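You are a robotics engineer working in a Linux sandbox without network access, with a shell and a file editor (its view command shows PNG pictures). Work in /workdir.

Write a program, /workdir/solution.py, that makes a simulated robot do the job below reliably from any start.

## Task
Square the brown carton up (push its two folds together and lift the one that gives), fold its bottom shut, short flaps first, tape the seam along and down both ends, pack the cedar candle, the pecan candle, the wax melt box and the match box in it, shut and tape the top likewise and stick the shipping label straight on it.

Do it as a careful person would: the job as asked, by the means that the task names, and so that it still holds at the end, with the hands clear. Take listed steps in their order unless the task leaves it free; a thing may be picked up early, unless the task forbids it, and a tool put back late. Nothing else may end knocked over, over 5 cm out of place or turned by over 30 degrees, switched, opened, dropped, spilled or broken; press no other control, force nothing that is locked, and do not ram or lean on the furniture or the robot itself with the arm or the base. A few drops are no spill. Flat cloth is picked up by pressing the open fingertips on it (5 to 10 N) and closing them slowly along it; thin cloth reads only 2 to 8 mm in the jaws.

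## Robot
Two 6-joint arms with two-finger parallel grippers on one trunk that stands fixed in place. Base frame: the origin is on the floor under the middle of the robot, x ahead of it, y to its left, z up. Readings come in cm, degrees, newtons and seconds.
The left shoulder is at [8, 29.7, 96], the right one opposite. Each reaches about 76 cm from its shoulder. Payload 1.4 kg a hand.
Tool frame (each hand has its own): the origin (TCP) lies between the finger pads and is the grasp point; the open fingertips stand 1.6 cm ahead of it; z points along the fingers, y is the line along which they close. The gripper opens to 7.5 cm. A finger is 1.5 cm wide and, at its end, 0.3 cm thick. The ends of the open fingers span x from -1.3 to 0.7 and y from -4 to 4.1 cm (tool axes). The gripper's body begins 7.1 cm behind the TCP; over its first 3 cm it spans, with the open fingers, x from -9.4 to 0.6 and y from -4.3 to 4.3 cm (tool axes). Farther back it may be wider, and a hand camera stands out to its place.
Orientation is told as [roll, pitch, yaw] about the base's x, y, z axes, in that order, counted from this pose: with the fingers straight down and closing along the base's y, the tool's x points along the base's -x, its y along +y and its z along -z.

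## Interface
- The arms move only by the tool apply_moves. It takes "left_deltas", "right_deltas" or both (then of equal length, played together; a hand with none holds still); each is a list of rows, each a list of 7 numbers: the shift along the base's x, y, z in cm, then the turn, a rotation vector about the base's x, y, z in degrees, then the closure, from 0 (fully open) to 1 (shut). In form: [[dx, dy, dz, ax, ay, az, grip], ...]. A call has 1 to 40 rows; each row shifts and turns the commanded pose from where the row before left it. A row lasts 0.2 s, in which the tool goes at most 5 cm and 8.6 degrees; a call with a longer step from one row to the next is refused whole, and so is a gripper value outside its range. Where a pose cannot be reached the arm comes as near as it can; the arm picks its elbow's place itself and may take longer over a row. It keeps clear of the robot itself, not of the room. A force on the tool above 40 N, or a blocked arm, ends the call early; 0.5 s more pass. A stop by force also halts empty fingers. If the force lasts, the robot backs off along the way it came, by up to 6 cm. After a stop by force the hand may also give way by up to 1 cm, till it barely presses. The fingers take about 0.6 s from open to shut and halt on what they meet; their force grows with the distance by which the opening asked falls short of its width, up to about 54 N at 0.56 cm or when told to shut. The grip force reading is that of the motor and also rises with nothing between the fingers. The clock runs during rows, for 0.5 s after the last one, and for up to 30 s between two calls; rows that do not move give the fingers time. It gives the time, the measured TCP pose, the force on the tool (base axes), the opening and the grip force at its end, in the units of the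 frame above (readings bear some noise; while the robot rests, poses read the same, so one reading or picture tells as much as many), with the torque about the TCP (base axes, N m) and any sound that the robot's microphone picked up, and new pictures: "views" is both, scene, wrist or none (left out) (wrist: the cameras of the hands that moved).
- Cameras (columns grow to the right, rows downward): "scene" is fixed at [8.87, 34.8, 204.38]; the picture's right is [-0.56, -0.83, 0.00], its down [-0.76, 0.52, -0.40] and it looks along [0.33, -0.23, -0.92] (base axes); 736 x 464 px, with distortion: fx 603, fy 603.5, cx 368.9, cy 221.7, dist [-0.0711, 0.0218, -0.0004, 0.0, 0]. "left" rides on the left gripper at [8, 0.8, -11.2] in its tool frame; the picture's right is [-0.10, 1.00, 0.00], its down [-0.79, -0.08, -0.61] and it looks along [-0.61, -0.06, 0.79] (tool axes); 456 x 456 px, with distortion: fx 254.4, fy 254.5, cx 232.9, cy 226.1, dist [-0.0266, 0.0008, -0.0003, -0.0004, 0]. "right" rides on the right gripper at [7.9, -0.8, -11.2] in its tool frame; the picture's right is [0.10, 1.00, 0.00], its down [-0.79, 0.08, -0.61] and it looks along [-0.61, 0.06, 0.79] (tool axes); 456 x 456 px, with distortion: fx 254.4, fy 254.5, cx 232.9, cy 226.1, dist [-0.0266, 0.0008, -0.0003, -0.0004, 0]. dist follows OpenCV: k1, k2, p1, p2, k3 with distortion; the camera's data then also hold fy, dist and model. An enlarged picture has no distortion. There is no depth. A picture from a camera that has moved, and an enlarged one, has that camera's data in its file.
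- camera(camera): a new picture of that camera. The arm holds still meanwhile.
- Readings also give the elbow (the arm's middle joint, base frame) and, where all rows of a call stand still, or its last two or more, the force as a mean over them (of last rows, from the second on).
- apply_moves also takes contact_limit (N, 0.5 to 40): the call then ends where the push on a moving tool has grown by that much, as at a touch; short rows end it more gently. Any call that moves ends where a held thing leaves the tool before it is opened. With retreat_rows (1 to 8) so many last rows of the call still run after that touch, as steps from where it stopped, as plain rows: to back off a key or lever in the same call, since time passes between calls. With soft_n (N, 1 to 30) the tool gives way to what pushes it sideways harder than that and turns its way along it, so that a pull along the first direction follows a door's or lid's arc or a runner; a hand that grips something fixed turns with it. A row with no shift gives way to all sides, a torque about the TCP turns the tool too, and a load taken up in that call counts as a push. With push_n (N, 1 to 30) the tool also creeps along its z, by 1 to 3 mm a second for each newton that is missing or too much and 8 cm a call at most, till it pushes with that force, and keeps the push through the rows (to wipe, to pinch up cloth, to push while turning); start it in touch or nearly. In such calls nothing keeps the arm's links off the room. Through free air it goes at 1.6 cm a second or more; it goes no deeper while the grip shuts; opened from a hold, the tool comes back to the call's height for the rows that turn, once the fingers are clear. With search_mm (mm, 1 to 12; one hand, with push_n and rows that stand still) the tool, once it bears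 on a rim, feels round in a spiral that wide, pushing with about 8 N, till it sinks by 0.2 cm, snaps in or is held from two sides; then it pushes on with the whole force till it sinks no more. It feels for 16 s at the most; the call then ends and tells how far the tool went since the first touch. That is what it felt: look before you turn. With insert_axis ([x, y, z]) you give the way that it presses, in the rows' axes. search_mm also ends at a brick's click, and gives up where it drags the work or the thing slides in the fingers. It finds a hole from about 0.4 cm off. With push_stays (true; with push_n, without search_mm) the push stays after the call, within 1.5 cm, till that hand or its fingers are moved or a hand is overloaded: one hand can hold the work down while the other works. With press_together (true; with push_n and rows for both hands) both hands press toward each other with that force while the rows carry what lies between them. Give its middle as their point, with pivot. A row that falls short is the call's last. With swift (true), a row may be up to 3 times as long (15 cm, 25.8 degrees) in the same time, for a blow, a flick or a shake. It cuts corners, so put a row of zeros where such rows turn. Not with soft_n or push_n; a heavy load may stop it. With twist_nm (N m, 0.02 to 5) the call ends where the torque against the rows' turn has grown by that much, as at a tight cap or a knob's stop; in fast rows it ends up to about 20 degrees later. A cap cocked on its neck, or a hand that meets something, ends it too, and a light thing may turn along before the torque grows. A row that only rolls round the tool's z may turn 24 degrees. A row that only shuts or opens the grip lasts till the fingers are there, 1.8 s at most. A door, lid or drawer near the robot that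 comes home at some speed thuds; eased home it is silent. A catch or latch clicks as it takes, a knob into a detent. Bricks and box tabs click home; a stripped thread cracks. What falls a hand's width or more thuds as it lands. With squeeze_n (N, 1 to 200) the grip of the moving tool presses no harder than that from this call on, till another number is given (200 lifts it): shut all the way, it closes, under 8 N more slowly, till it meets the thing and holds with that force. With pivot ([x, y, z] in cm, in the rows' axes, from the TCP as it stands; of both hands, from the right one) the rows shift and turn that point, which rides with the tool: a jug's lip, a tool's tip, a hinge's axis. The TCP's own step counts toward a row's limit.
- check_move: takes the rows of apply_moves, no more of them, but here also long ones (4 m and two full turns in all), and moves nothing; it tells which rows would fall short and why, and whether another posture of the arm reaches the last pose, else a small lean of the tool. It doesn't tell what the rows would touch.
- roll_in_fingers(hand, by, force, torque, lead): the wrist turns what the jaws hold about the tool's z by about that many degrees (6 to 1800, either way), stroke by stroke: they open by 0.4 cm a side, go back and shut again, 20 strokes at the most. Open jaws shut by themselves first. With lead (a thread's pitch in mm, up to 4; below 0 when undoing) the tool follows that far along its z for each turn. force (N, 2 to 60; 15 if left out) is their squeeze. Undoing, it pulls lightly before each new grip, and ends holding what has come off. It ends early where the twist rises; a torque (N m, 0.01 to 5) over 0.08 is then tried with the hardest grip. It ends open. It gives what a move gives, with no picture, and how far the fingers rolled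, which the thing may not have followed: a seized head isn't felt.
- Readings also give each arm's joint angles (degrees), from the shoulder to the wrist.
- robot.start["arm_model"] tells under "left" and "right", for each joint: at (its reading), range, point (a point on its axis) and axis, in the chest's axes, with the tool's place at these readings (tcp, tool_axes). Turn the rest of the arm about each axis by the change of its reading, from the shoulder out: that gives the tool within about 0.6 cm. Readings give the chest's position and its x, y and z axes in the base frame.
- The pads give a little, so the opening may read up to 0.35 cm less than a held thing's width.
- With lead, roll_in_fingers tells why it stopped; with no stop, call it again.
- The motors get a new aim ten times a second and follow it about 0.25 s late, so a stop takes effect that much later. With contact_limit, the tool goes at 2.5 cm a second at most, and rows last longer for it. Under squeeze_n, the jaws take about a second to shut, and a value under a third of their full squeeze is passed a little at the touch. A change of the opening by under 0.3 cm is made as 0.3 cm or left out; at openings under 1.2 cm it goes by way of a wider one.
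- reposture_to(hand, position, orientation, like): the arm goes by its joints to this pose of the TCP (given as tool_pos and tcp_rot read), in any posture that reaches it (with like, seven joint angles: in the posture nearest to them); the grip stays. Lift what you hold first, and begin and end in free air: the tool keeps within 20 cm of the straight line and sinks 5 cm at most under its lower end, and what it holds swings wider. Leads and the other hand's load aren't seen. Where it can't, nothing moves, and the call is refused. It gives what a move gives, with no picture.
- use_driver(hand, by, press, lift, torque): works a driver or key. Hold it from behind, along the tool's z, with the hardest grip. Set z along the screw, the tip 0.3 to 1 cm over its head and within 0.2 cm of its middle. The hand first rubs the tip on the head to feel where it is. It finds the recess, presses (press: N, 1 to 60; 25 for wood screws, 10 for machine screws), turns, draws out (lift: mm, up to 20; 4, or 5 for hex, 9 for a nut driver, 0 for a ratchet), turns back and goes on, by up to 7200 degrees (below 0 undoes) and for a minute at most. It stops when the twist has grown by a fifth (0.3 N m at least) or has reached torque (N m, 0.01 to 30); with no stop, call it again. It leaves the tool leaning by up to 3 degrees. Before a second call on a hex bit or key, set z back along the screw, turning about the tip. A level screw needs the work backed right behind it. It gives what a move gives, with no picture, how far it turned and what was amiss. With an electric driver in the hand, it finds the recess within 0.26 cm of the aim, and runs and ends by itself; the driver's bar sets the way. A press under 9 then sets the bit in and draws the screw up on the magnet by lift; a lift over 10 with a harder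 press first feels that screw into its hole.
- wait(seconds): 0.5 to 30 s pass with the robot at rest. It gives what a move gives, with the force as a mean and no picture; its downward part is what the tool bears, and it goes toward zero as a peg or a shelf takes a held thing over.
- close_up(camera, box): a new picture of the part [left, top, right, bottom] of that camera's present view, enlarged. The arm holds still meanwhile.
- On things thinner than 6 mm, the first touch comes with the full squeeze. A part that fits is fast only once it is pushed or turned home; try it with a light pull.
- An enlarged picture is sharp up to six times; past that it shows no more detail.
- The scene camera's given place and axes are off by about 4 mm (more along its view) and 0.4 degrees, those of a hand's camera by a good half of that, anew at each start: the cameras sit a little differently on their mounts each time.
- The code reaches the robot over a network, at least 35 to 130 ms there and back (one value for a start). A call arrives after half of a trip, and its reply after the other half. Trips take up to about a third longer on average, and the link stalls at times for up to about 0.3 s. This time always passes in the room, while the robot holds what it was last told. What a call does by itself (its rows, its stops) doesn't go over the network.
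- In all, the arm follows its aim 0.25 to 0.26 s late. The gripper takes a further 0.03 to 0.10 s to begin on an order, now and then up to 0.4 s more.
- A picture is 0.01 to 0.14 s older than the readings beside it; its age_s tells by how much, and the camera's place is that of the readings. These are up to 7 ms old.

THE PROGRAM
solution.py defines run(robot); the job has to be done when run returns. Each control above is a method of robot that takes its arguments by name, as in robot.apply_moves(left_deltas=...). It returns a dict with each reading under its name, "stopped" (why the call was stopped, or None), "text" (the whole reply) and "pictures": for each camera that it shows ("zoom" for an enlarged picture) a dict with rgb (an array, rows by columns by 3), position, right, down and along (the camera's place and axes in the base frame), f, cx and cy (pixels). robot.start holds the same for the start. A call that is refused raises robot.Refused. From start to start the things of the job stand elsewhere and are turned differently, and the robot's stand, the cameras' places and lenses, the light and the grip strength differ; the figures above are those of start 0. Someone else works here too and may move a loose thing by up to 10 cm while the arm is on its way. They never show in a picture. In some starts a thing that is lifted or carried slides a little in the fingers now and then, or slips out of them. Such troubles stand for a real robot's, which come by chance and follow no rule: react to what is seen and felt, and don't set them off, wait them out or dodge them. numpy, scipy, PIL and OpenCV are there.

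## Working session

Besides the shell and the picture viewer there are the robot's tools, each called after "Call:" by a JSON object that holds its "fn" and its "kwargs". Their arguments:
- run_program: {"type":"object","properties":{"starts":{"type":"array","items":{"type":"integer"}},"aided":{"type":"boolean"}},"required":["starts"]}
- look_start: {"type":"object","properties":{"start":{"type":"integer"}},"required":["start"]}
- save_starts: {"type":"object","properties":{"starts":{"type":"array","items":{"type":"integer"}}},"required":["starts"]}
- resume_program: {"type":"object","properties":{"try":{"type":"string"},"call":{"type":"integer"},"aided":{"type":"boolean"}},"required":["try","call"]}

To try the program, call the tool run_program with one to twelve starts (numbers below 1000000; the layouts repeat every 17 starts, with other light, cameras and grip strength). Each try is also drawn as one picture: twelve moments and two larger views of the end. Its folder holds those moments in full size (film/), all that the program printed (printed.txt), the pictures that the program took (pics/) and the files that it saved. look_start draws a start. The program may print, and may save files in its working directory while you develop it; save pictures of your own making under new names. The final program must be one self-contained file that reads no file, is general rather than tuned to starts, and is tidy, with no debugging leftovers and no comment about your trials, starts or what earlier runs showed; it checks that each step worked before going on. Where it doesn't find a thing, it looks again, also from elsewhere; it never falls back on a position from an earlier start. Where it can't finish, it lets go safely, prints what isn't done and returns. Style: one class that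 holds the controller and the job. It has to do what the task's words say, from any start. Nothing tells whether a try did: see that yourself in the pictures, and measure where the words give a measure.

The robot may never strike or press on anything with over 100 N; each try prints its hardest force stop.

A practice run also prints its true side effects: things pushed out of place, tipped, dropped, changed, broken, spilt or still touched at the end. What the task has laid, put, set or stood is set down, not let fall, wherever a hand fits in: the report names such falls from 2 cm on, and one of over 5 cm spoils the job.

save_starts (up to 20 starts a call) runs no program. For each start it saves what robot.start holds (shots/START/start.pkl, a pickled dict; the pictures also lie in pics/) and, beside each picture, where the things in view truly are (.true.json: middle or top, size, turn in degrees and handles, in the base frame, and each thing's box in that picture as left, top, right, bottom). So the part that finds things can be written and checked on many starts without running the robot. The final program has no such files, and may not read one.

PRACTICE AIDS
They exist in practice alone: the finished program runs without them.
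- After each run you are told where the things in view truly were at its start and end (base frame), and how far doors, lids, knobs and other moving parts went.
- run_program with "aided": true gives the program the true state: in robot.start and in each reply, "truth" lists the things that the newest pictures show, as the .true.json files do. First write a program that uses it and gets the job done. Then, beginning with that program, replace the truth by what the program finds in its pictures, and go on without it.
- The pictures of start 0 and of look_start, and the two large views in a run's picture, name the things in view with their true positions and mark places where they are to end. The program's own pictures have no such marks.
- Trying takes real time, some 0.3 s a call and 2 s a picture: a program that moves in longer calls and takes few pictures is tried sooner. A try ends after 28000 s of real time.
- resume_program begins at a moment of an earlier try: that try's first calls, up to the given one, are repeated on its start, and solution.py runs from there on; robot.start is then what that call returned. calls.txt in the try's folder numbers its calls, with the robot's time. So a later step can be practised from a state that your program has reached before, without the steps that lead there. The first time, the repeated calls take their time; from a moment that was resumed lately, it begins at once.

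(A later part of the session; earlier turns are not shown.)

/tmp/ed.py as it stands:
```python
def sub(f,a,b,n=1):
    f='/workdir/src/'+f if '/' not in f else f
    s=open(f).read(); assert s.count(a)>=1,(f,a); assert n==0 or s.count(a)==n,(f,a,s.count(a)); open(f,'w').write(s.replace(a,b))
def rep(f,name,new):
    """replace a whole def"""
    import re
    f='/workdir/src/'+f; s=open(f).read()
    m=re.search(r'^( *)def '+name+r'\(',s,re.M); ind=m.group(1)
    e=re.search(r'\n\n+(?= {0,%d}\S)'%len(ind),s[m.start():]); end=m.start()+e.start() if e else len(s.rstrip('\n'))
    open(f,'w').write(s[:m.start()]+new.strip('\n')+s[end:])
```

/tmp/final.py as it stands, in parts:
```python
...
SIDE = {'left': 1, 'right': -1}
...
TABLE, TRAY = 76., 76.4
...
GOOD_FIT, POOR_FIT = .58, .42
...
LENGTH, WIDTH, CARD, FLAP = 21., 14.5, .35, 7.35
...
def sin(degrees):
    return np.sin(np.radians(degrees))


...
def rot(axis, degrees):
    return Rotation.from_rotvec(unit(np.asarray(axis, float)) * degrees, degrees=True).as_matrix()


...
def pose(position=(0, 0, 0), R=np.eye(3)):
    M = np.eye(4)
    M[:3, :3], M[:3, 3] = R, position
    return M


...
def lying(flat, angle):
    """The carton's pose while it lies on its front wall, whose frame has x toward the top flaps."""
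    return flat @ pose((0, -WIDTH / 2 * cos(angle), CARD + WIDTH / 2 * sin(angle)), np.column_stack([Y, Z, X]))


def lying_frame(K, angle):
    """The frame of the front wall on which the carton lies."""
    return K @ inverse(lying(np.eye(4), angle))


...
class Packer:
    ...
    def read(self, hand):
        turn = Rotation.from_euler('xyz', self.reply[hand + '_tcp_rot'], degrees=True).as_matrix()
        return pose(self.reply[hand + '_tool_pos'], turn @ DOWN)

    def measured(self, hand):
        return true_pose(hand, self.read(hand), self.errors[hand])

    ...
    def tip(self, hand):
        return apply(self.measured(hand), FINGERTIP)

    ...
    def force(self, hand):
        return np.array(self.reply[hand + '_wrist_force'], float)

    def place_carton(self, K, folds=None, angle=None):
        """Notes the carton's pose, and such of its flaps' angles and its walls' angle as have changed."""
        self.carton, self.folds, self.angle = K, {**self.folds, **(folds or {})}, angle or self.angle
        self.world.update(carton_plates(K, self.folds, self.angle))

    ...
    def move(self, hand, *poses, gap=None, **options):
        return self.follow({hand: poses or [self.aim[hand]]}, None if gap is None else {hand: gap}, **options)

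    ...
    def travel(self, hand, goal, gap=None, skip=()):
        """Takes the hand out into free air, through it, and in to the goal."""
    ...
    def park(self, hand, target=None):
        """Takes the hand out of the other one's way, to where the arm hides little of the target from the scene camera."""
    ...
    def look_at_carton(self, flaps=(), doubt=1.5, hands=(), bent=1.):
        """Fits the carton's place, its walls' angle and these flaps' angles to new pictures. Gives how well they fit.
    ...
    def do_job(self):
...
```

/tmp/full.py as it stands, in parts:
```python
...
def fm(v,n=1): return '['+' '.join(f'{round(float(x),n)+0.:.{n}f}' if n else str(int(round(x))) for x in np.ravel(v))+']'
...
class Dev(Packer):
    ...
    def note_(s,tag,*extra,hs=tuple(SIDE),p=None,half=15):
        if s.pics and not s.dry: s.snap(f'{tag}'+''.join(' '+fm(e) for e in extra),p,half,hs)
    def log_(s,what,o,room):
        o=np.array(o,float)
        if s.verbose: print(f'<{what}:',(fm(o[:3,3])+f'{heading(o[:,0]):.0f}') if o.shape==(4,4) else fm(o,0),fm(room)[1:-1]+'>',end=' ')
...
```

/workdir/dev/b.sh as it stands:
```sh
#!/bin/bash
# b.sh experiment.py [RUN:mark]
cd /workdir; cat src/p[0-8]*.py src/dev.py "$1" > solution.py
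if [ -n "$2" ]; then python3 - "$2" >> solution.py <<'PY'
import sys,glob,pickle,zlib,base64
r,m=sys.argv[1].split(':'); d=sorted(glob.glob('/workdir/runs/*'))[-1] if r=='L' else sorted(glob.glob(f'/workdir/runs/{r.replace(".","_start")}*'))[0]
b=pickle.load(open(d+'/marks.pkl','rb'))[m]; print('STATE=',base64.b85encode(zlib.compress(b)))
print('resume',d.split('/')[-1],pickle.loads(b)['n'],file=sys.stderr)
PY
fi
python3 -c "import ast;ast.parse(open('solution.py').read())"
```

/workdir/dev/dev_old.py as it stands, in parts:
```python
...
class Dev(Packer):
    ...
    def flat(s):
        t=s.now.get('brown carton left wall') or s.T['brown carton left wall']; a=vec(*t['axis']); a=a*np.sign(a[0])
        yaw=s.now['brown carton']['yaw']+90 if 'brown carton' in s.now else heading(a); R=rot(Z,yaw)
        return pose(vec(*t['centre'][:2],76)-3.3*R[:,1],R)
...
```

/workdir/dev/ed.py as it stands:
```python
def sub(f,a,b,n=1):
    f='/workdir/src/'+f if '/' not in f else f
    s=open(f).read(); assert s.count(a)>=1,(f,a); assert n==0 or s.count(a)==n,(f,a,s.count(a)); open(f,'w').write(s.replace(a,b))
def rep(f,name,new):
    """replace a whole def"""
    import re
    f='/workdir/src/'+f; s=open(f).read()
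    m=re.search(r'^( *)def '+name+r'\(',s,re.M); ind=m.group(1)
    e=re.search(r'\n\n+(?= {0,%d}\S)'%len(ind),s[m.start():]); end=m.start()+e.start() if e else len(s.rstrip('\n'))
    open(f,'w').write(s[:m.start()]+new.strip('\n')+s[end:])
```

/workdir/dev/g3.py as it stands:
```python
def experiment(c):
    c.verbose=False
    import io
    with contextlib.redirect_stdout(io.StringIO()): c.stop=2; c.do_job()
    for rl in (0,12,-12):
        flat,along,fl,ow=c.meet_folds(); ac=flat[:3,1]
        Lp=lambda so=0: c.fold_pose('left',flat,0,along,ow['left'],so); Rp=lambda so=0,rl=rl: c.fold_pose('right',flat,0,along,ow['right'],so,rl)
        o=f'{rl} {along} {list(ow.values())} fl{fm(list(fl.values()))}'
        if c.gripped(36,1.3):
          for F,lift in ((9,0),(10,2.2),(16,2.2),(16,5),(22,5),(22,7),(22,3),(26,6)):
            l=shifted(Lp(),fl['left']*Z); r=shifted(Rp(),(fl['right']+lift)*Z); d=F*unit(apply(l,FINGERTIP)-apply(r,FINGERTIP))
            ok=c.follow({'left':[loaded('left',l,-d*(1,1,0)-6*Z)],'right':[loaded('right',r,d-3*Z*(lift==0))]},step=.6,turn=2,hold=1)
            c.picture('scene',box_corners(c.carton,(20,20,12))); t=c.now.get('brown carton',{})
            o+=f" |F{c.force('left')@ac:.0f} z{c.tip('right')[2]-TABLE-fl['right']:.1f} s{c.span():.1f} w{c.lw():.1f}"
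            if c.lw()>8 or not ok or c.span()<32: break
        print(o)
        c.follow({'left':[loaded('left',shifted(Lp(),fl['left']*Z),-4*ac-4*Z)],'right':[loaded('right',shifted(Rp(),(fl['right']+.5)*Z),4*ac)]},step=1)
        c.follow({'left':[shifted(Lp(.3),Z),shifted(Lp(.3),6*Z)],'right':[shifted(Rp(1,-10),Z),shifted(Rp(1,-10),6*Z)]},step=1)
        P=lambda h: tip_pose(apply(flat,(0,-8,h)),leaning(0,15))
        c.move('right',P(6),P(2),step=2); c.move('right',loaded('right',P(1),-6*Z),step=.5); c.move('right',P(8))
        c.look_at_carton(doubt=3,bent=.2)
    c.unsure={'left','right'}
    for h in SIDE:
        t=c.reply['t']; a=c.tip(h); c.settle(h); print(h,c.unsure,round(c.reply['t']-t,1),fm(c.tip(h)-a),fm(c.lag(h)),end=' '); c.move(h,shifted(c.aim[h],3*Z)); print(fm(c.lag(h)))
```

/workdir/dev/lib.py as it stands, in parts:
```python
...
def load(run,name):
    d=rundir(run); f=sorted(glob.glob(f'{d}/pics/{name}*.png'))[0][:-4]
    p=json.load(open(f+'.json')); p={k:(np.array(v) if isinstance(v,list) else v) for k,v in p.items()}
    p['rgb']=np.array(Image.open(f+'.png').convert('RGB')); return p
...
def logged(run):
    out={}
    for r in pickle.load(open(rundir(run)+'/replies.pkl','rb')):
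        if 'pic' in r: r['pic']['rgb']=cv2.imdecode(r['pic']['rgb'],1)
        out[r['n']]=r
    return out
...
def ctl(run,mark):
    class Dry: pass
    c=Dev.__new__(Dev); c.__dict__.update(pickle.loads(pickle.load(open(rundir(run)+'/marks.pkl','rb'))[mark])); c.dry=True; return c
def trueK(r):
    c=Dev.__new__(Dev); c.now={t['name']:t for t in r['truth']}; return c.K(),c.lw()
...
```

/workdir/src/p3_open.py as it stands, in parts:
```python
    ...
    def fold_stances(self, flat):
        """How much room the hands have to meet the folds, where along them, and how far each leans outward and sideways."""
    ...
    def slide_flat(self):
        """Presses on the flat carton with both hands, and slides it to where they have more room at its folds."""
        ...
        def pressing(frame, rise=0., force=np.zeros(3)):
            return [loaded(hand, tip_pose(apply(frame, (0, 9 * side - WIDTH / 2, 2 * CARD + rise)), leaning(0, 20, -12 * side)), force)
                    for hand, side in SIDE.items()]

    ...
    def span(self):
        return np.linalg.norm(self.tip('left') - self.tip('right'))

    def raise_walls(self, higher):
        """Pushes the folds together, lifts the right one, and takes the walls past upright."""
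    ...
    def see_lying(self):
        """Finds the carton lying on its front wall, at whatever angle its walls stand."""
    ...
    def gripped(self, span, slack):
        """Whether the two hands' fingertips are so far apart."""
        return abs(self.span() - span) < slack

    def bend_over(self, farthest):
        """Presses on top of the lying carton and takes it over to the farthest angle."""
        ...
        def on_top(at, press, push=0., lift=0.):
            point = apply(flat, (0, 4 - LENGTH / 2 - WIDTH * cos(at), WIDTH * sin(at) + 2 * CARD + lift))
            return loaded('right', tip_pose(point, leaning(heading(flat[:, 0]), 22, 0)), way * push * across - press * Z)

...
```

```bash
cd /workdir && cat src/p3_open.py; sed -n 48,72p runs/086_start174/log.txt | cut -c1-200
```

```text
    # ---- squaring the carton up

    def best(self, options, score, what):
        """The option with the highest score, which is its room in cm."""
        room, choice = max(((score(option), k) for k, option in enumerate(options)))
        self.log_(what, options[choice] if 'square' not in what else [], room)
        if room < -1.5:
            raise RuntimeError(f'no room to {what}')
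        return options[choice]

    def fold_pose(self, hand, flat, angle, along, outward, lean=None, standoff=0.):
        """The pose of a shut hand with the edge of its fingertips in the crease of its fold, the short walls at this angle."""
        if hand == 'left':
            point = (along, LENGTH / 2 + standoff + np.interp(angle, [0, 60], [.3, .7]), np.interp(angle, [80, 95], [0, .5]))
            usual = -np.clip(angle - 66, 34, 50)
        else:
            point, usual = (along, -LENGTH / 2 - WIDTH * cos(angle) - standoff - .3, WIDTH * sin(angle)), 15
        return tip_pose(apply(flat, point), leaning(heading(flat[:, 0]), outward, usual if lean is None else lean))

    def opening_place(self, flat):
        """Where the carton has room to be bent over, and to be taken up after it has slid to the right meanwhile."""
        def room(frame):
            clear = min(self.clear_of(plate_points(carton_plates(lying(frame, a), angle=a))) for a in (70, OVERBEND))
            hands = [self.room(hand, [self.fold_pose(hand, frame, angle, 0, 26 - 4 * SIDE[hand]) for angle in (90, 125)], 0,
                               ('arm', 'table', 'carton')) for hand in SIDE]
            beside = self.clear_of(apply(frame, vec((0, -LENGTH / 2 - 4, 5))))
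            return min(2, clear, *hands) + .25 * min(beside - 6, 0) - .03 * np.linalg.norm(frame[:2, 3] - (middle, 0))
        middle = np.clip(44, self.edge + 11, self.bench[0] + 3)
        frames = [pose((middle + x, self.bench[1] + y, TABLE), rot(Z, yaw)) for x in (-3, 0, 3)
                  for y in (-5, -3, -1, 1, 4) for yaw in (-6, heading(flat[:, 0]) / 2)]
        return self.best(frames, room, 'open the carton')

    def fold_stances(self, flat):
        """How much room the hands have to meet the folds, where along them, and how far each leans outward and sideways."""
        def room(hand, along, stance):
            entry = self.fold_pose(hand, flat, 0, along, *stance, ENTRY_GAP)
            awkward = np.abs(vec(along, *stance) - (0, 10, FOLD_LEANS[hand][0])) @ (.03, .015, .03)
            return min(.6, self.room(hand, [shifted(entry, 6 * Z), entry], 0, ('arm', 'table', 'carton'))) - awkward

        def best(along):
            found = {hand: max((room(hand, along, stance), stance) for stance in itertools.product((0, 10, 20, 30), FOLD_LEANS[hand]))
                     for hand in SIDE}
            return min(min(found.values())[0], clear), along, {hand: stance for hand, (_, stance) in found.items()}

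        pushed = lying(flat @ pose(-2 * ENTRY_GAP * Y), FLAT)
        clear = box_gap(np.insert(plate_points(carton_plates(pushed, angle=FLAT)), 3, 0, axis=1), self.world['feeder'])
        return max(map(best, (-3, 0, 3)))

    def slide_flat(self):
        """Presses on the flat carton with both hands, and slides it to where they have more room at its folds."""
        def room(frame):
            K = lying(frame, FLAT)
            clear = self.clear_of(plate_points(carton_plates(K, angle=FLAT)))
            return min(self.fold_stances(frame)[0] if clear > 0 else clear - 2, K[0, 3] - self.edge - 8) - .01 * apart(frame, flat)

        def pressing(frame, rise=0., force=np.zeros(3)):
            return [loaded(hand, tip_pose(apply(frame, (0, 9 * side - WIDTH / 2, 2 * CARD + rise)), leaning(0, 20, -12 * side)), force)
                    for hand, side in SIDE.items()]

        def run(*states, step):
            self.follow(dict(zip(SIDE, zip(*states))), step=step, hold=2)

        for _ in self.till_still(hands=SIDE, bent=.2):
            for hand, M in zip(SIDE, pressing(lying_frame(self.carton, self.angle), 4 + WIDTH * sin(self.angle))):
                self.travel(hand, M, gap=0)
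        flat = lying_frame(self.carton, self.angle)
        goal = self.best([pose(self.bench + (x, y, 0), rot(Z, yaw)) @ pose(WIDTH / 2 * Y) for x in (-6, -3, 0) for y in (-1, 1, 3, 5)
                          for yaw in (-8, 0, 8)], room, 'reach the folds')
        self.place_carton(lying(goal, FLAT), angle=FLAT)
        force = 2.5 * unit(self.carton[:3, 3] - lying(flat, FLAT)[:3, 3]) - 6 * Z
        run(pressing(flat), pressing(flat, 0, -6 * Z), step=.45)
        self.note_('pressed')
        run(pressing(flat, 0, force), pressing(goal, 0, force), step=.7)
        self.note_('slid')
        run(pressing(goal), pressing(goal, 5), step=1)
        self.see_lying()

    def meet_folds(self, higher):
        """Feels for the table beside each fold, raises the right fingertips, and pushes the carton against them.

        Higher: how far above the crease they are to meet it.
        """
        at = lambda hand, standoff=ENTRY_GAP: self.fold_pose(hand, flat, 0, along, *stances[hand], standoff)
        if self.angle < 5:
            self.place_carton(lying(lying_frame(self.carton, self.angle), FLAT), angle=FLAT)
        for _ in self.till_still(hands=SIDE, bent=.2):
            flat = lying_frame(self.carton, self.angle)
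            room, along, stances = self.fold_stances(flat)
            self.log_('stances', [along, *stances['left'], *stances['right']], room)
            if room < -1:
                raise RuntimeError('no room to reach the folds')
            for hand in SIDE:
                self.travel(hand, shifted(at(hand), 7 * Z), gap=0)
        flat = lying_frame(self.carton, self.angle)
        across, lean = flat[:3, 1], stances['right'][1]
        self.follow({hand: [shifted(at(hand), 3 * Z)] for hand in SIDE}, step=1.5)
        places = {hand: shifted(at(hand), self.lag(hand) * (1, 1, 0)) for hand in SIDE}
        self.follow({hand: [shifted(M, 3 * Z), shifted(M, -1.2 * Z)] for hand, M in places.items()}, step=.45, hold=2)
        floor = {hand: np.clip(self.tip(hand)[2] - TABLE, -1.2, 1.2) for hand in SIDE}
        height = WIDTH * sin(self.angle) + CARD + higher - .6 * sin(max(lean, 0))
        self.move('right', shifted(places['right'], (floor['right'] + .3) * Z), step=.5)
        for _ in range(8):
            missing = TABLE + floor['right'] + height - self.tip('right')[2]
            if abs(missing) < .08:
                break
            self.move('right', shifted(self.aim['right'], .7 * missing * Z), step=.3)
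        self.log_('raised', missing * 100, list(floor.values()))
        shift = (self.tip('right') - apply(at('right', 0), FINGERTIP)) @ across - WIDTH * (1 - cos(self.angle))
        flat = shifted(flat, shift * across)
        stand = shifted(at('left', 0), floor['left'] * Z)
        self.move('left', loaded('left', stand, -2 * across - 2 * Z), loaded('left', stand, -7 * across - 3 * Z), step=.5, hold=2)
        if (slack := self.span() - LENGTH - WIDTH * cos(self.angle)) > .4:
            self.move('right', loaded('right', shifted(self.aim['right'], min(slack, 2) * across), 3 * across), step=.4, hold=2)
            flat = shifted(flat, min(slack, 2) * across)
        self.log_('met', [100 * (self.tip(h)[2] - TABLE - floor[h]) for h in SIDE], self.span())
        return flat, along, floor, stances

    def span(self):
        return np.linalg.norm(self.tip('left') - self.tip('right'))

    def raise_walls(self, higher):
        """Pushes the folds together, lifts the right one, and takes the walls past upright."""
        flat, along, floor, stances = self.meet_folds(higher)
        goal = self.opening_place(flat)

        def pushing(angle, push, slid=0., lift=0., drag=0., leant=1., rock=0.):
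            frame = blend(flat, goal, slid)
            outward = {'left': np.interp(slid, [0, 1], [stances['left'][0], 22]),
                       'right': np.interp(angle, [15, 75], [stances['right'][0], 30])}
            left, right = (shifted(blend(self.fold_pose(hand, frame, angle, along, *stances[hand]),
                                         self.fold_pose(hand, frame, angle, along, outward[hand]), leant), floor[hand] * Z) for hand in SIDE)
            right = shifted(turned(right, apply(right, FINGERTIP), frame[:3, 0], rock), lift * Z)
            force = push * unit(apply(left, FINGERTIP) - apply(right, FINGERTIP))
            extra = drag * unit(goal[:3, 3] - flat[:3, 3]) - np.interp(angle, [75, 90], [1 if drag else 6, 0]) * Z
            return loaded('left', left, extra - force * (1, 1, 0)), loaded('right', right, force)

        def run(*states, step=1., hold=1):
            return self.follow(dict(zip(SIDE, zip(*states))), step=step, turn=3, hold=hold)

        def opens():
            run(pushing(FLAT, 7, lift=.6, leant=0), pushing(FLAT, 7, lift=3, leant=.3), pushing(FLAT, 8, lift=4), step=.6)
            for push, lift, rocks in ((15, 4, [0]), (20, 3, [0]), (24, 3, [0, -12, 6])):
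                pushes = [pushing(FLAT, push, lift=lift, rock=rock) for rock in rocks]
                if not (self.gripped(35.5, 1.6) and run(*pushes, step=.6, hold=2) and self.gripped(34.5, 2.5)):
                    break
                run(pushing(30, 14), pushing(45, 10), step=.7)
                self.log_('45', push, [self.span(), self.tip('right')[2] - TABLE])
                if self.gripped(32, 2.1) and self.tip('right')[2] > TABLE + 7:
                    return True
            return False

        if (self.gripped(LENGTH + WIDTH + .3, 1.2) and opens()
                and run(pushing(60, 7.5), pushing(75, 6), pushing(95, 5)) and self.gripped(24.5, 3)
                and run(pushing(95, 5, .05, drag=2), pushing(95, 5, 1, drag=2)) and self.gripped(24, 3.5)):
            run(pushing(110, 5, 1), pushing(124, 5, 1), hold=3)
            self.note_(124, self.span())
            run(pushing(110, 2, 1), pushing(95, 1, 1), pushing(80, 0, 1), step=1.5)
            self.place_carton(lying(goal, 80), angle=80)
        elif self.gripped(35.5, 1.4):
            run(pushing(FLAT, 6, lift=.5, leant=0), pushing(FLAT, 2, lift=.5, leant=0))
        else:
            self.follow({hand: [self.measured(hand)] for hand in SIDE}, step=1)
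        aside = flat[:3, 1] * (.7 if self.span() > 28 else 3.5)
        self.follow({hand: [shifted(self.measured(hand) if self.span() > 28 else self.aim[hand], SIDE[hand] * aside * far + rise * Z)
                            for far, rise in ((1, .7), (1.6, 7))] for hand in SIDE})

    def see_lying(self):
        """Finds the carton lying on its front wall, at whatever angle its walls stand."""
        flat, found = lying_frame(self.carton, self.angle), []
        for angle in (self.angle, FLAT, 30, 60, 85):
            self.place_carton(lying(flat, angle), angle=angle)
            found.append((self.look_at_carton(doubt=12 if found else 4, bent=8), self.carton, self.angle))
            if found[0][0] > GOOD_FIT + .12:
                return
            for hand in SIDE:
                self.park(hand, flat[:3, 3])
        match, K, angle = max(found, key=lambda sight: sight[0])
        self.place_carton(K, angle=angle)
        if match < POOR_FIT:
            raise RuntimeError('the carton is lost from sight')

    def gripped(self, span, slack):
        """Whether the two hands' fingertips are so far apart."""
        return abs(self.span() - span) < slack

    def bend_over(self, farthest):
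        """Presses on top of the lying carton and takes it over to the farthest angle."""
        angle, flat = self.angle, lying_frame(self.carton, self.angle)
        way, across = np.sign(farthest - angle), flat[:3, 1]

        def on_top(at, press, push=0., lift=0.):
            point = apply(flat, (0, 4 - LENGTH / 2 - WIDTH * cos(at), WIDTH * sin(at) + 2 * CARD + lift))
            return loaded('right', tip_pose(point, leaning(heading(flat[:, 0]), 22, 0)), way * push * across - press * Z)

        self.park('left', flat[:3, 3])
        self.travel('right', on_top(angle, 0, lift=4), gap=2)
        self.move('right', on_top(angle, 4, 1), step=1)
        self.move('right', *(on_top(at, np.interp(past, [-15, 0, 30, 60], [6, 9, 8, 6]), np.interp(past, [-15, 10, 40], [2.5, 3, 0]))
                             for at in np.linspace(angle, farthest, 8)[1:] for past in [way * (at - 90)]), step=1, hold=3)
        self.note_('bent')
        self.move('right', *(on_top(90 + part * (farthest - 90), 3 * part) for part in (.75, .5, .25, .1)),
                  on_top(90, 0, lift=4), step=1)
        self.place_carton(lying(flat, 88), angle=88)

    def square_up(self):
        """Opens the flat carton, and bends it so far over that it springs back square."""
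        for higher in (.12, .12, .25, 0):
            for enough in (.1, -.3):
                if self.angle < 50 and self.fold_stances(lying_frame(self.carton, self.angle))[0] < enough:
                    self.slide_flat()
            if self.angle < 50:
                self.raise_walls(higher)
                self.see_lying()
        if self.angle < 50:
            raise RuntimeError('the carton does not open')
        farthest = 124
        for _ in range(4):
            if abs(self.angle - 90) < 2.5:
                return
            farthest = min(farthest + 1.5 * (90 - self.angle), 155) if self.angle < 90 else 72 - 1.5 * (self.angle - 90)
            self.bend_over(farthest)
            if self.look_at_carton(doubt=3, bent=6) < GOOD_FIT:
                self.see_lying()
        if abs(self.angle - 90) > 6:
            raise RuntimeError('the carton does not stay square')
<stances: [3 10 -27 10 4] 0.3> #162 saw q0.86/3  err[-0.5 0.0 0.0]-0,-0 | 
<raised: [4] 0.1 0.1> <met: [91 865] 32.5> <open the carton: [44.0 3.1 76.0]8 1.9> #173 saw q0.88/1  err[-0.5 -0.1 0.0]-0,1 | w30 K[43.4 0.6 80.1] x103
#178 saw q0.84/3  err[-0.6 0.0 -0.1]-0,0 | K[43.4 0.5 80.1]
<reach the folds: [40.8 14.3 76.0]0 0.5> #184 saw q0.79/3  err[-0.5 0.1 0.0]0,1 | w14 K[41.3 7.1 78.2] x90
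<stances: [0 10 -27 10 10] 0.6> #192 saw q0.82/3  err[-0.6 -0.1 -0.1]-0,-0 | w16 K[41.3 7.2 78.4]
<raised: [4] 0.1 0.0> <met: [26 423] 35.3> <open the carton: [44.0 3.1 76.0]-6 1.9> <45: [15] 31.9 12.0> #209 saw q0.87/1  err[-0.5 -0.2 0.0]-0,0 | w80 K[44.4 0.2 83.5] x89
#215 saw q0.89/1  err[-0.6 -0.2 0.0]-0,0 | w88 K[44.3 0.0 83.6]

@s3=215 t423 <work on the carton: [43.0 -1.0 88.4]36 2.8> <hold: [0.0 -2.8 -3.0]-1 2.0> <pinch: [40 15 15 40 45 45] > #219 saw q0.87/1  err[-0.5 -0.2 0.0]-0,0 | 
<skew: [] -3.3> #229 saw q0.82/1  err[-0.5 -0.2 0.0]0,-0 | w86 K[45.2 -0.7 88.4] x71
<draw the carton square: [] 1.0> #237 saw q0.84/3  err[-0.5 -0.2 0.1]0,-0 | 
#245 saw q0.78/3  err[-0.6 0.0 0.1]1,-1 | w89 K[43.6 -0.7 88.4] x37
<fold left left: [-4 150 5 20 0] 0.6 0.6> #251 saw q0.77/1  err[-0.5 0.0 0.1]-1,1 | 
<flap: [56 7] 5.4 3.7> #260 saw q0.69/1 lb56 err[-0.5 -0.1 0.1]0,-0 | lb55 w87 K[43.9 -0.6 88.4]
<crease left: [4 7 -35 180] 0.8 -76.0> #265 saw q0.67/2 lb56 err[-0.4 0.0 0.1]0,0 | 
#273 saw q0.68/2  err[-0.4 -0.2 0.0]-0,0 | lb91 K[44.4 -0.1 88.4] x34
<fold right right: [0 0 5 12 0] 0.7 1.1> #277 saw q0.77/1  err[-0.5 -0.2 0.0]-0,-0 | 
<flap: [57 6] 5.1 4.7> #286 saw q0.77/1 rb57 err[-0.5 -0.2 0.0]-0,-0 | lb83 rb56 K[43.2 -0.7 88.4]
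<crease right: [4 0 12 180] 0.7 1.3> #290 saw q0.77/1 rb57 err[-0.5 -0.2 0.1]-0,-0 | 
#297 saw q0.76/1  err[-0.5 -0.1 0.1]-1,0 | rb95 K[42.5 -1.0 88.4] x35
<fold front left: [0 0 5 12 0] 1.1 0.3> #301 saw q0.81/1  err[-0.5 -0.1 0.1]-1,1 | K[42.4 -1.0 88.4]
<flap: [47 18] 5.0 5.0> #310 saw q0.79/1 fb47 err[-0.5 -0.1 0.0]-0,0 | fb50 lb87 rb87 w90 K[42.6 -0.7 88.4] x34
<fold back right: [-6 300 5 5 0] -1.4 0.0> #315 saw q0.81/1 fb47 err[-0.5 -0.2 0.1]0,-0 | K[42.5 -0.7 88.4]
<flap: [51 -1] 4.9 4.1> #324 saw q0.77/1 fb47 bb51 err[-0.5 -0.1 0.1]-0,-0 | bb50 fb49 lb88 rb88 w91 K[42.3 -0.8 88.4] x37
```

```bash
cd /workdir && for d in runs/08[456]_*; do echo -n "${d#runs/} "; awk '/@s3=/{exit} {print}' $d/log.txt | grep -ao "<45: [^>]*>\| w[0-9]* \|reach the folds" | tr '\n' ' ' | cut -c1-170; echo; done
```

```text
084_start120  w2  <45: [15] 32.9 10.8>  w80   w88  

084_start121  w2  reach the folds <45: [15] 35.3 9.1> <45: [20] 35.3 8.9> <45: [24] 32.7 11.5>  w79   w88  

084_start127  w2  <45: [15] 32.8 10.8>  w79   w86   w90  

084_start129  w2  reach the folds <45: [15] 32.4 10.7>  w70   w88  

084_start130  w2  reach the folds <45: [15] 32.6 10.9>  w79   w88  

084_start131  w2  reach the folds <45: [15] 33.0 10.8>  w80   w88   w91  

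084_start133  w2  reach the folds <45: [15] 33.1 10.3>  w80   w87   w90  

084_start135  w2  <45: [15] 32.6 9.6>  w71   w88  

084_start140  w2  <45: [15] 35.0 8.0> <45: [20] 35.0 7.9> <45: [24] 32.4 10.9>  w79   w88  

085_start144  w2  <45: [15] 32.8 10.4>  w79   w87  

085_start145  w2  <45: [15] 35.2 8.6> <45: [20] 35.2 8.5> <45: [24] 32.8 10.8>  w79   w88  

085_start146  w2  reach the folds <45: [15] 32.7 10.8>  w79   w88  

085_start147  w2  reach the folds <45: [15] 35.4 9.3> <45: [20] 33.3 10.3>  w79   w88  

085_start148  w2  reach the folds <45: [15] 32.5 10.8>  w77   w88  

085_start149  w2  <45: [15] 32.5 10.8>  w76   w88  

085_start150  w2  reach the folds <45: [15] 32.5 10.5>  w78   w87   w90  

085_start151  w2  <45: [15] 33.3 9.7>  w80   w88  

085_start152  w2  <45: [15] 32.6 10.5>  w78   w88  

085_start154  w2  <45: [15] 33.1 10.5>  w80   w88  

085_start155  w2  reach the folds <45: [15] 34.6 8.6> <45: [20] 34.6 8.6> <45: [24] 34.2 8.9> <45: [15] 34.9 10.4> <45: [20] 31.9 10.9>  w68   w88  

085_start157  w2  <45: [15] 35.2 7.8> <45: [20] 35.1 8.1>  w85   w89  

086_start170  w2  <45: [15] 32.4 10.7>  w78   w88  

086_start171  w2  <45: [15] 33.0 10.7>  w80   w88  

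086_start172  w2  reach the folds <45: [15] 32.0 10.4>  w65   w88  

086_start173  w2  <45: [15] 33.0 10.0>  w71   w88  

086_start174  w2  <45: [15] 35.0 8.3> <45: [20] 35.0 8.4>  w62   w22   w18   w17   w16  reach the folds  w15   w16  <45: [15] 28.7 10.8>  w58   w35   w30  reach the folds  w14   w16  

086_start175  w2  <45: [15] 32.5 10.9>  w80   w88  

086_start176  w2  reach the folds <45: [15] 32.5 10.7>  w76   w88  

086_start177  w2  <45: [15] 33.0 10.6>  w79   w88  

086_start180  w2  reach the folds <45: [15] 32.8 10.7>  w73   w88  

086_start182  w2  reach the folds <45: [15] 35.0 8.6> <45: [20] 32.2 11.2>  w78   w88  

086_start184  w2  reach the folds <45: [15] 32.9 10.2>  w79   w87  

086_start186  w2  <45: [15] 32.8 10.5>  w80   w88  
```

```bash
cd /workdir && cp -r src bak/src_088 && cat > /tmp/e.py <<'E'
exec(open('dev/ed.py').read())
sub('p3_open.py','''        self.move('right', *(on_top(at, np.interp(past, [-15, 0, 30, 60], [6, 9, 8, 6]), np.interp(past, [-15, 10, 40], [2.5, 3, 0]))
                             for at in np.linspace(angle, farthest, 8)[1:] for past in [way * (at - 90)]), step=1, hold=3)
        self.note_('bent')
        self.move('right', *(on_top(90 + part * (farthest - 90), 3 * part) for part in (.75, .5, .25, .1)),
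                  on_top(90, 0, lift=4), step=1)
        self.place_carton(lying(flat, 88), angle=88)
''','''        upright = 90 + 3 * way
        self.move('right', *map(pressing, np.linspace(angle, upright, 4)[1:]), step=1, hold=0)
        self.log_('upright', [], self.tip('right')[2] - TABLE)
        if self.tip('right')[2] > TABLE + WIDTH - 1.5:
            self.move('right', *map(pressing, np.linspace(upright, farthest, 7)[1:]), step=1, hold=3)
            self.note_('bent')
            self.move('right', *(on_top(90 + part * (farthest - 90), 3 * part) for part in (.75, .5, .25, .1)), step=1, hold=0)
        self.move('right', on_top(90, 0, lift=4), step=1)
        self.place_carton(lying(flat, 88), angle=88)

    def open_carton(self):
        """Raises the carton's walls till it can be bent over. One that is only half open is pressed flat again first."""
        heights = [.12, .12, .25, 0]
        while self.angle < 64:
            if not heights:
                raise RuntimeError('the carton does not open')
            for enough in (.1, -.3):
                if self.angle > 22 or self.fold_stances(lying_frame(self.carton, self.angle))[0] < enough:
                    self.slide_flat()
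            self.raise_walls(heights.pop(0))
            self.see_lying()
''')
sub('p3_open.py','''        self.park('left', flat[:3, 3])
        self.travel('right', on_top''','''        def pressing(at):
            past = way * (at - 90)
            return on_top(at, np.interp(past, [-15, 0, 30, 60], [6, 9, 8, 6]), np.interp(past, [-15, 10, 40], [2.5, 3, 0]))

        self.park('left', flat[:3, 3])
        self.travel('right', on_top''')
sub('p3_open.py','''        for higher in (.12, .12, .25, 0):
            for enough in (.1, -.3):
                if self.angle < 50 and self.fold_stances(lying_frame(self.carton, self.angle))[0] < enough:
                    self.slide_flat()
            if self.angle < 50:
                self.raise_walls(higher)
                self.see_lying()
        if self.angle < 50:
            raise RuntimeError('the carton does not open')
        farthest = 124
        for _ in range(4):
''','''        farthest = 124
        for _ in range(4):
            self.open_carton()
''')
E
python3 /tmp/e.py
cat > dev/e_open.py <<'E'
QUIET=True
def experiment(c):
    c.stop=3; c.patience=1
    if not c.dry:
        c.reply=c.robot.start; c.aim={h:c.measured(h) for h in SIDE}; c.sent={h:c.read(h) for h in SIDE}; c.unsure=set(SIDE); c.n=68
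        c.place_carton(lying(pose((45,6.5,76),rot(Z,-10)),62),angle=62)
        c.see_lying()
        c.bend_over(155)
        if c.look_at_carton(doubt=3, bent=6) < GOOD_FIT: c.see_lying()
    c.do_job()
E
dev/b.sh dev/e_open.py 086.174:s2 && timeout 500 python3 dev/dry.py 4 -v 2>&1 | tail -8 | cut -c1-250
python3 - <<'E'
exec(open('/workdir/dev/lib.py').read())
print(WIDTH,CARD)
for d in sorted(glob.glob('/workdir/runs/08[56]_*')):
    L={r['n']:r for r in pickle.load(open(d+'/replies.pkl','rb'))}; c=ctl(d,'s3'); n3=c.n; o=[]
    for n in range(n3-4,n3):
        if 'left_tcp_rot' in L[n]: c.reply=L[n]; o.append(c.tip('right')[2]-76)
    k=max(m for m in L if m<n3-3 and 'st' in L[m]); w=trueK(L[k])[1]
    print(d[-3:],round(w),fm(o),round(o[1]-WIDTH*sin(w),1),end=' | ')
E
```

```text
<stances: [0 10 -27 30 10] 0.3> <raised: [5] -1.2 -1.2> <met: [-13 82] 32.7> <open the carton: [44.0 3.1 76.0]-5 1.9> <45: [15] 26.3 10.6> <upright: [] 12.3> 
@s3=62 t74 The carton is packed, taped and labelled.
s3=62/74 real 1
44:l:table=-1.4 r:table=-1.4 l:item pecan candle=-0.6 r:feeder=-0.5 l:tray=0.4 r:feeder label=0.5 | 45:r:table=-1.1 r:feeder=-0.3 | 46:r:table=-0.9 r:feeder=-0.1 | 47:r:table=-0.6 r:feeder=0.2 | 48:l:table=-1.8 l:item pecan candle=-0.5 l:carton front
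14.5 0.35
144 79 [18.8 14.9 10.8 18.3] 0.6 | 145 79 [18.9 15.2 11.1 18.4] 1.0 | 146 79 [19.0 14.9 10.9 18.1] 0.7 | 147 79 [15.2 11.2 18.3] -3.1 | 148 77 [18.9 14.8 11.0 18.0] 0.7 | 149 76 [19.1 14.9 11.1 18.3] 0.8 | 150 87 [19.1 15.2 10.9 18.5] 0.7 | 151 80 [19.3 14.8 10.8 18.2] 0.6 | 152 78 [19.0 14.8 10.7 18.0] 0.6 | 154 80 [19.0 15.2 11.1 18.4] 0.9 | 155 68 [19.1 14.2 10.7 19.1] 0.8 | 157 85 [19.4 15.3 11.0 18.2] 0.9 | 170 78 [19.0 14.9 10.8 18.0] 0.7 | 171 80 [19.1 15.0 11.0 18.3] 0.8 | 172 65 [18.1 13.6 10.7 18.3] 0.4 | 173 71 [18.7 14.6 11.0 18.2] 0.9 | 174 80 [19.1 15.1 11.0 18.0] 0.8 | 175 80 [19.2 15.1 11.1 18.1] 0.8 | 176 76 [19.1 14.7 10.8 18.1] 0.6 | 177 79 [19.1 15.0 11.1 18.4] 0.8 | 180 73 [19.0 14.9 11.2 18.3] 1.0 | 182 78 [19.1 14.8 10.9 18.1] 0.7 | 184 79 [19.0 14.8 10.8 18.6] 0.6 | 186 80 [19.2 15.0 10.9 18.0] 0.7 | resume 086_start174 40
```

```bash
cd /workdir && cat > /tmp/e.py <<'E'
exec(open('dev/ed.py').read())
sub('p3_open.py','''        upright = 90 + 3 * way
''','''        upright, top = 90 + 3 * way, self.tip('right')[2] + WIDTH * (1 - sin(angle))
''')
sub('p3_open.py','''        self.log_('upright', [], self.tip('right')[2] - TABLE)
        if self.tip('right')[2] > TABLE + WIDTH - 1.5:
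''','''        self.log_('upright', [], self.tip('right')[2] - top)
        if self.tip('right')[2] > top - 1.2 or self.dry:
''')
E
python3 /tmp/e.py; cat dev/final.py; dev/b.sh dev/e_open.py 086.174:s2 && timeout 500 python3 dev/dry.py 4 -v 2>&1 | tail -4 | cut -c1-150
```

```text
"""builds the final solution.py (or the file given) without the development hooks"""
import ast,glob,re,sys
s=''.join(open(f).read() for f in sorted(glob.glob('/workdir/src/p[0-8]*.py')))
HOOKS={'note_','log_','seen_','tight_','rep','irep','inside','mark','done_','trouble_','skip_'}
ishook=lambda n: isinstance(n,ast.Call) and isinstance(n.func,ast.Attribute) and n.func.attr in HOOKS and getattr(n.func.value,'id','')=='self'
def dead(n):
    return (isinstance(n,ast.Expr) and ishook(n.value)) or (isinstance(n,ast.If) and not n.orelse and (ishook(n.test) or all(map(dead,n.body))))
drop=set()
for n in ast.walk(ast.parse(s)):
    if dead(n): drop|=set(range(n.lineno,n.end_lineno+1))
s=''.join(l for k,l in enumerate(s.splitlines(True),1) if k not in drop)
s=re.sub(r'if \((.*)\) and not self\.dry:',r'if \1:',s).replace(' and not self.dry','')
s=s.rstrip('\n')+'\n\n\ndef run(robot):\n    Packer(robot).do_job()\n'
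left=[l for l in s.splitlines() if re.search(r'self\.(dry|pics|%s)\b'%'|'.join(HOOKS),l)]
assert not left,left
ast.parse(s); open(sys.argv[1] if len(sys.argv)>1 else '/workdir/solution.py','w').write(s); print(len(s.splitlines()),'lines')
<stances: [0 10 -27 30 10] 0.3> <raised: [5] -1.2 -1.2> <met: [-13 82] 32.7> <open the carton: [44.0 3.1 76.0]-5 1.9> <45: [15] 26.3 10.6> <upright: [
@s3=64 t74 The carton is packed, taped and labelled.
s3=64/74 real 1
44:l:table=-1.4 r:table=-1.4 l:item pecan candle=-0.6 r:feeder=-0.5 l:tray=0.4 r:feeder label=0.5 | 45:r:table=-1.1 r:feeder=-0.3 | 46:r:table=-0.9 r:resume 086_start174 40
```

Call:
{"fn": "resume_program", "kwargs": {"try": "086_start174", "call": 68, "aided": true}}

```text
start 174: the program ran to its end; ended at 351 s after 121 calls; force stops 0; side effects: none; picture: runs/089_start174/film.png
truly, at the start (base frame, cm): brown carton middle [49.1, 11.3, 76.2], turned -99.0 degrees; cedar candle middle [57.5, 39.5, 78.3], turned -90.0 degrees; brown carton inside top [44.7, 12.0, 83.6], turned -99.0 degrees; pecan candle middle [49.7, 30.5, 78.3], turned -90.0 degrees; wax melt box middle [57.7, 30.5, 77.8], turned -90.0 degrees; match box middle [49.5, 39.6, 77.5], turned -90.0 degrees; shipping label middle [48.6, -24.2, 83.5], turned -85.0 degrees; brown carton back bottom flap middle [38.1, -1.6, 77.1], turned to 0.0 degrees (shut 90.0, open 0.0); brown carton back wall middle [46.7, -3.0, 77.1], turned to 178.0 degrees (shut 90.0, open 0.0); brown carton front bottom flap middle [40.4, 12.7, 76.2], turned to 0.0 degrees (shut 90.0, open 0.0); brown carton left bottom flap middle [41.3, 15.8, 76.8], turned to 0.0 degrees (shut 90.0, open 0.0); brown carton left wall middle [49.6, 14.5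, 76.8], turned to 2.0 degrees (shut 90.0, open 0.0); brown carton back top flap middle [55.4, -4.4, 77.1], turned to 0.0 degrees (shut 90.0, open 0.0); red tape gun middle [47.0, 54.2, 78.9], turned 1.0 degrees; label feeder middle [51.2, -24.0, 79.7], turned -85.0 degrees; brown carton front top flap middle [57.7, 9.9, 76.2], turned to 0.0 degrees (shut 90.0, open 0.0)
truly, at the end (base frame, cm): brown carton middle [44.0, 0.7, 76.2], turned -91.0 degrees; cedar candle middle [57.8, 40.6, 78.3], turned -97.0 degrees; pecan candle middle [49.0, 32.6, 78.3], turned -97.0 degrees; wax melt box middle [56.9, 31.7, 77.8], turned -97.0 degrees; match box middle [49.9, 41.7, 77.5], turned -97.0 degrees; shipping label middle [48.6, -24.2, 83.5], turned -85.0 degrees; brown carton back wall middle [44.0, 0.2, 91.0], turned to 92.0 degrees (shut 90.0, open 0.0); brown carton back bottom flap middle [35.2, 0.4, 91.1], turned to -0.4 degrees (shut 90.0, open 0.0); brown carton back top flap middle [52.7, 0.0, 91.1], turned to -0.8 degrees (shut 90.0, open 0.0); brown carton right wall middle [43.7, -10.3, 83.6], turned to 88.0 degrees (shut 90.0, open 0.0); brown carton right bottom flap middle [35.4, -10.0, 83.6], turned to 0.8 degrees (shut 90.0, open 0.0); brown carton right top flap middle [52.1, -10.4, 83.6], turned to -0.0 degrees (shut 90.0, open 0.0); brown carton left wall middle [44.2, 11.1, 83.6], turned to 88.0 degrees (shut 90.0, open 0.0); brown carton left bottom flap middle [35.8, 11.3, 83.6], turned to -0.4 degrees (shut 90.0, open 0.0); brown carton front bottom flap middle [35.2, 0.9, 76.2], turned to 0.8 degrees (shut 90.0, open 0.0); brown carton left top flap middle [52.5, 10.8, 83.6], turned to 1.7 degrees (shut 90.0, open 0.0)
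truly, parts that move: brown carton back bottom flap turns from 90 (shut) to 0 (open) degrees: 0 at the start, -0.5 to 0.2 on the way, -0.4 at the end; brown carton back wall turns from 90 (shut) to 0 (open) degrees: 178 at the start, 45 to 178 on the way, 92 at the end; brown carton front bottom flap turns from 90 (shut) to 0 (open) degrees: 0 at the start, 0 to 1.3 on the way, 0.8 at the end; brown carton left bottom flap turns from 90 (shut) to 0 (open) degrees: 0 at the start, -0.5 to 0 on the way, -0.4 at the end; brown carton left wall turns from 90 (shut) to 0 (open) degrees: 2 at the start, 2 to 135 on the way, 88 at the end; brown carton back top flap turns from 90 (shut) to 0 (open) degrees: 0 at the start, -1.1 to 0 on the way, -0.8 at the end; brown carton front top flap turns from 90 (shut) to 0 (open) degrees: 0 at the start, 0 to 5.1 on the way, 0.7 at the end; brown carton left top flap turns from 90 (shut) to 0 (open) degrees: 0 at the start, -4.5 to 3.6 on the way, 1.7 at the end
s3=189/350 real 264
```

```bash
cd /workdir && cut -c1-210 runs/089_start174/log.txt; sed -i "s/.replace(' and not self.dry','')/.replace(' and not self.dry','').replace(' or self.dry','')/" dev/final.py
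```

```text
#69 saw q0.92/1  err[-0.6 -0.2 0.0]-0,0 | w62 K[45.3 3.1 82.8] x81
<upright: [] -2.3> #75 saw q0.92/1  err[-0.5 -0.1 -0.1]-0,0 | w54 K[45.7 6.7 82.3] x79
#81 saw q0.84/3  err[-0.5 -0.2 0.0]-0,0 | K[45.7 6.8 82.3]
<reach the folds: [40.8 14.3 76.0]0 0.5> #88 saw q0.84/3  err[-0.6 0.1 0.0]-0,0 | w15 K[42.3 10.4 78.2] x85
<stances: [-3 10 -27 10 10] 0.5> #96 saw q0.78/3  err[-0.6 -0.1 -0.1]-0,-0 | w16 K[42.3 10.4 78.4]
<raised: [1] 0.1 0.0> <met: [9 445] 35.2> <open the carton: [44.0 3.1 76.0]-6 1.9> <45: [15] 29.1 11.7> #111 saw q0.86/1  err[-0.5 0.0 -0.3]-0,-0 | w34 K[43.0 9.7 80.7] x95 tilt[0.06 1.00 0.00]
#116 saw q0.75/3  err[-0.5 0.0 -0.3]-0,-0 | tilt[0.05 1.00 0.00]
<reach the folds: [40.8 14.3 76.0]0 0.6> #122 saw q0.78/3  err[-0.6 0.0 -0.1]-0,0 | w14 K[41.8 7.8 78.2] x90
<stances: [0 10 -27 10 10] 0.6> #130 saw q0.77/3  err[-0.5 -0.1 -0.1]-0,-0 | w16 K[41.8 7.9 78.4]
<raised: [5] 0.1 0.0> <met: [28 435] 35.2> <open the carton: [44.0 3.1 76.0]-6 1.9> <45: [15] 28.8 10.6> #145 saw q0.91/1  err[-0.5 -0.1 -0.1]0,0 | w35 K[41.5 8.8 80.6] x95
#150 saw q0.85/3  err[-0.5 0.0 -0.1]-0,-0 | x96
<reach the folds: [40.8 14.3 76.0]0 0.6> #156 saw q0.78/3  err[-0.6 0.0 -0.1]-0,1 | w14 K[41.5 7.8 78.2] x89
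<stances: [0 10 -27 10 10] 0.6> #164 saw q0.82/3  err[-0.6 -0.1 -0.1]-0,-0 | w16 K[41.5 7.9 78.4]
<raised: [3] 0.1 0.0> <met: [38 425] 35.3> <open the carton: [44.0 3.1 76.0]-6 1.9> <45: [15] 32.2 11.6> #181 saw q0.91/1  err[-0.5 -0.2 0.0]-0,0 | w78 K[44.0 0.2 83.4]
<upright: [] -0.2> #189 saw q0.89/1  err[-0.5 -0.1 0.0]-0,0 | w88 K[44.0 0.4 83.6]

@s3=189 t350 The carton is packed, taped and labelled.
```

```bash
cd /workdir && cat > /tmp/q.py <<'E'
exec(open('/workdir/dev/lib.py').read())
def dump(run,a,b,mark='s3'):
    L=logged(run); c=ctl(run,mark)
    for n in range(a,b):
        r=L[n]
        if 'left_tcp_rot' in r: c.reply=r; print(n,fm(c.tip('left')-(0,0,76)),fm(c.tip('right')-(0,0,76)),f'{c.span():.1f}',fm(c.force('left'),0),fm(c.force('right'),0))
    print()
dump('089.174',103,111); dump('089.174',138,145); dump('089.174',171,178); dump('086.174',54,62); 
E
python3 /tmp/q.py; grep -n "def gripped" -B2 -A3 src/p3_open.py | head -3; grep -n "^FLAT\|^LENGTH\|OVERBEND" src/p0_geom.py
```

```text
103 [40.5 29.1 0.1] [36.4 -8.5 4.3] 38.1 [-2 2 7] [0 0 -1]
104 [39.7 25.9 0.2] [36.1 -9.1 4.3] 35.4 [0 3 0] [0 -1 0]
105 [39.7 25.9 0.2] [36.2 -8.9 4.5] 35.2 [0 4 0] [-1 -5 0]
106 [39.6 26.3 0.2] [37.0 -8.4 4.4] 35.1 [-1 4 3] [1 -6 2]
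107 [39.4 26.2 0.2] [37.2 -8.1 4.8] 34.6 [-1 10 5] [0 -12 4]
108 [39.3 26.3 0.2] [37.4 -0.3 11.7] 29.1 [0 3 3] [0 -1 1]
109 [39.4 26.5 0.2] [37.4 -0.4 11.6] 29.3 [-2 0 0] [-1 -1 0]
110 [39.3 27.5 6.6] [37.1 -1.4 17.7] 31.0 [0 0 -1] [1 1 0]

138 [40.9 23.1 0.4] [40.4 -12.0 4.2] 35.4 [0 3 2] [0 -2 -1]
139 [40.9 23.1 0.4] [40.5 -11.8 4.4] 35.2 [0 4 1] [0 -4 0]
140 [40.8 23.9 0.2] [41.4 -11.0 4.3] 35.1 [-1 3 4] [4 -6 2]
141 [40.6 23.7 0.2] [41.4 -10.6 4.7] 34.6 [-1 11 5] [2 -12 3]
142 [40.5 23.6 0.2] [40.6 -3.2 10.6] 28.8 [-1 2 1] [4 0 0]
143 [40.5 23.9 0.2] [40.6 -3.3 10.4] 29.1 [-2 -1 0] [1 -1 0]
144 [40.2 25.0 6.7] [40.3 -4.3 16.3] 30.9 [0 0 -2] [0 -1 -1]

171 [41.3 26.4 0.1] [40.0 -11.3 4.4] 37.9 [-1 1 6] [0 1 -2]
172 [41.0 23.3 0.5] [39.8 -11.8 4.3] 35.3 [0 3 0] [0 -2 -1]
173 [40.8 23.8 0.3] [40.6 -11.1 4.2] 35.1 [-2 5 4] [2 -7 0]
174 [40.7 23.6 0.3] [40.6 -10.8 4.4] 34.6 [1 11 4] [1 -13 2]
175 [40.7 24.0 0.1] [40.8 -6.1 11.6] 32.2 [-1 7 3] [-3 -10 8]
176 [40.6 24.0 0.5] [40.5 5.5 15.0] 23.4 [-1 1 -1] [-2 -3 2]
177 [45.0 13.1 1.3] [42.9 -4.6 14.8] 22.3 [2 4 -1] [2 -1 4]

54 [49.6 19.8 0.1] [44.0 -14.9 4.1] 35.4 [-2 4 3] [0 -7 -1]
55 [49.5 19.6 0.2] [44.0 -14.6 4.3] 34.8 [2 10 4] [-2 -13 2]
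56 [49.7 20.5 0.1] [43.2 -12.9 8.3] 35.0 [-3 6 4] [-2 -12 2]
57 [49.5 20.1 0.2] [45.5 -13.7 5.4] 34.4 [3 19 6] [-2 -17 2]
58 [49.7 20.6 0.2] [43.4 -12.9 8.4] 35.0 [-2 7 5] [-2 -11 1]
59 [45.5 12.7 1.9] [45.0 -4.1 11.0] 19.2 [1 3 0] [1 -4 2]
60 [45.6 13.1 1.7] [45.1 -4.2 11.0] 19.7 [-4 0 -2] [2 -1 1]
61 [46.0 18.2 8.0] [43.9 -9.6 17.3] 29.3 [0 0 -1] [0 1 -1]

181-            raise RuntimeError('the carton is lost from sight')
182-
183:    def gripped(self, span, slack):
41:LENGTH, WIDTH, CARD, FLAP = 21., 14.5, .35, 7.35
47:FLAT, OVERBEND = 2., 135.
```

```bash
cd /workdir && sed -n '86,89p' runs/089_start174/calls.txt; cat > /tmp/e.py <<'E'
exec(open('dev/ed.py').read())
sub('p3_open.py','if self.gripped(32, 2.1) and','if self.gripped(30.6, 3.5) and')
E
python3 /tmp/e.py; cat > dev/e_open.py <<'E'
QUIET=True
def experiment(c):
    c.stop=3; c.patience=1
    if not c.dry:
        c.reply=c.robot.start; c.aim={h:c.measured(h) for h in SIDE}; c.sent={h:c.read(h) for h in SIDE}; c.unsure=set(SIDE); c.n=88
        c.place_carton(lying(pose((42.9,17.4,76),rot(Z,-5)),15),angle=15)
        c.see_lying()
    c.do_job()
E
dev/b.sh dev/e_open.py 086.174:s2 && timeout 500 python3 dev/dry.py 4 -v 2>&1 | tail -4 | cut -c1-150
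```

```text
86 168.5 s close_up
87 168.6 s camera
88 168.7 s camera
89 170.6 s apply_moves
<stances: [0 10 -27 30 10] 0.3> <raised: [5] -1.2 -1.2> <met: [-13 82] 32.7> <open the carton: [44.0 3.1 76.0]-5 1.9> <45: [15] 26.3 10.6> <upright: [
@s3=64 t74 The carton is packed, taped and labelled.
s3=64/74 real 1
44:l:table=-1.4 r:table=-1.4 l:item pecan candle=-0.6 r:feeder=-0.5 l:tray=0.4 r:feeder label=0.5 | 45:r:table=-1.1 r:feeder=-0.3 | 46:r:table=-0.9 r:resume 086_start174 40
```

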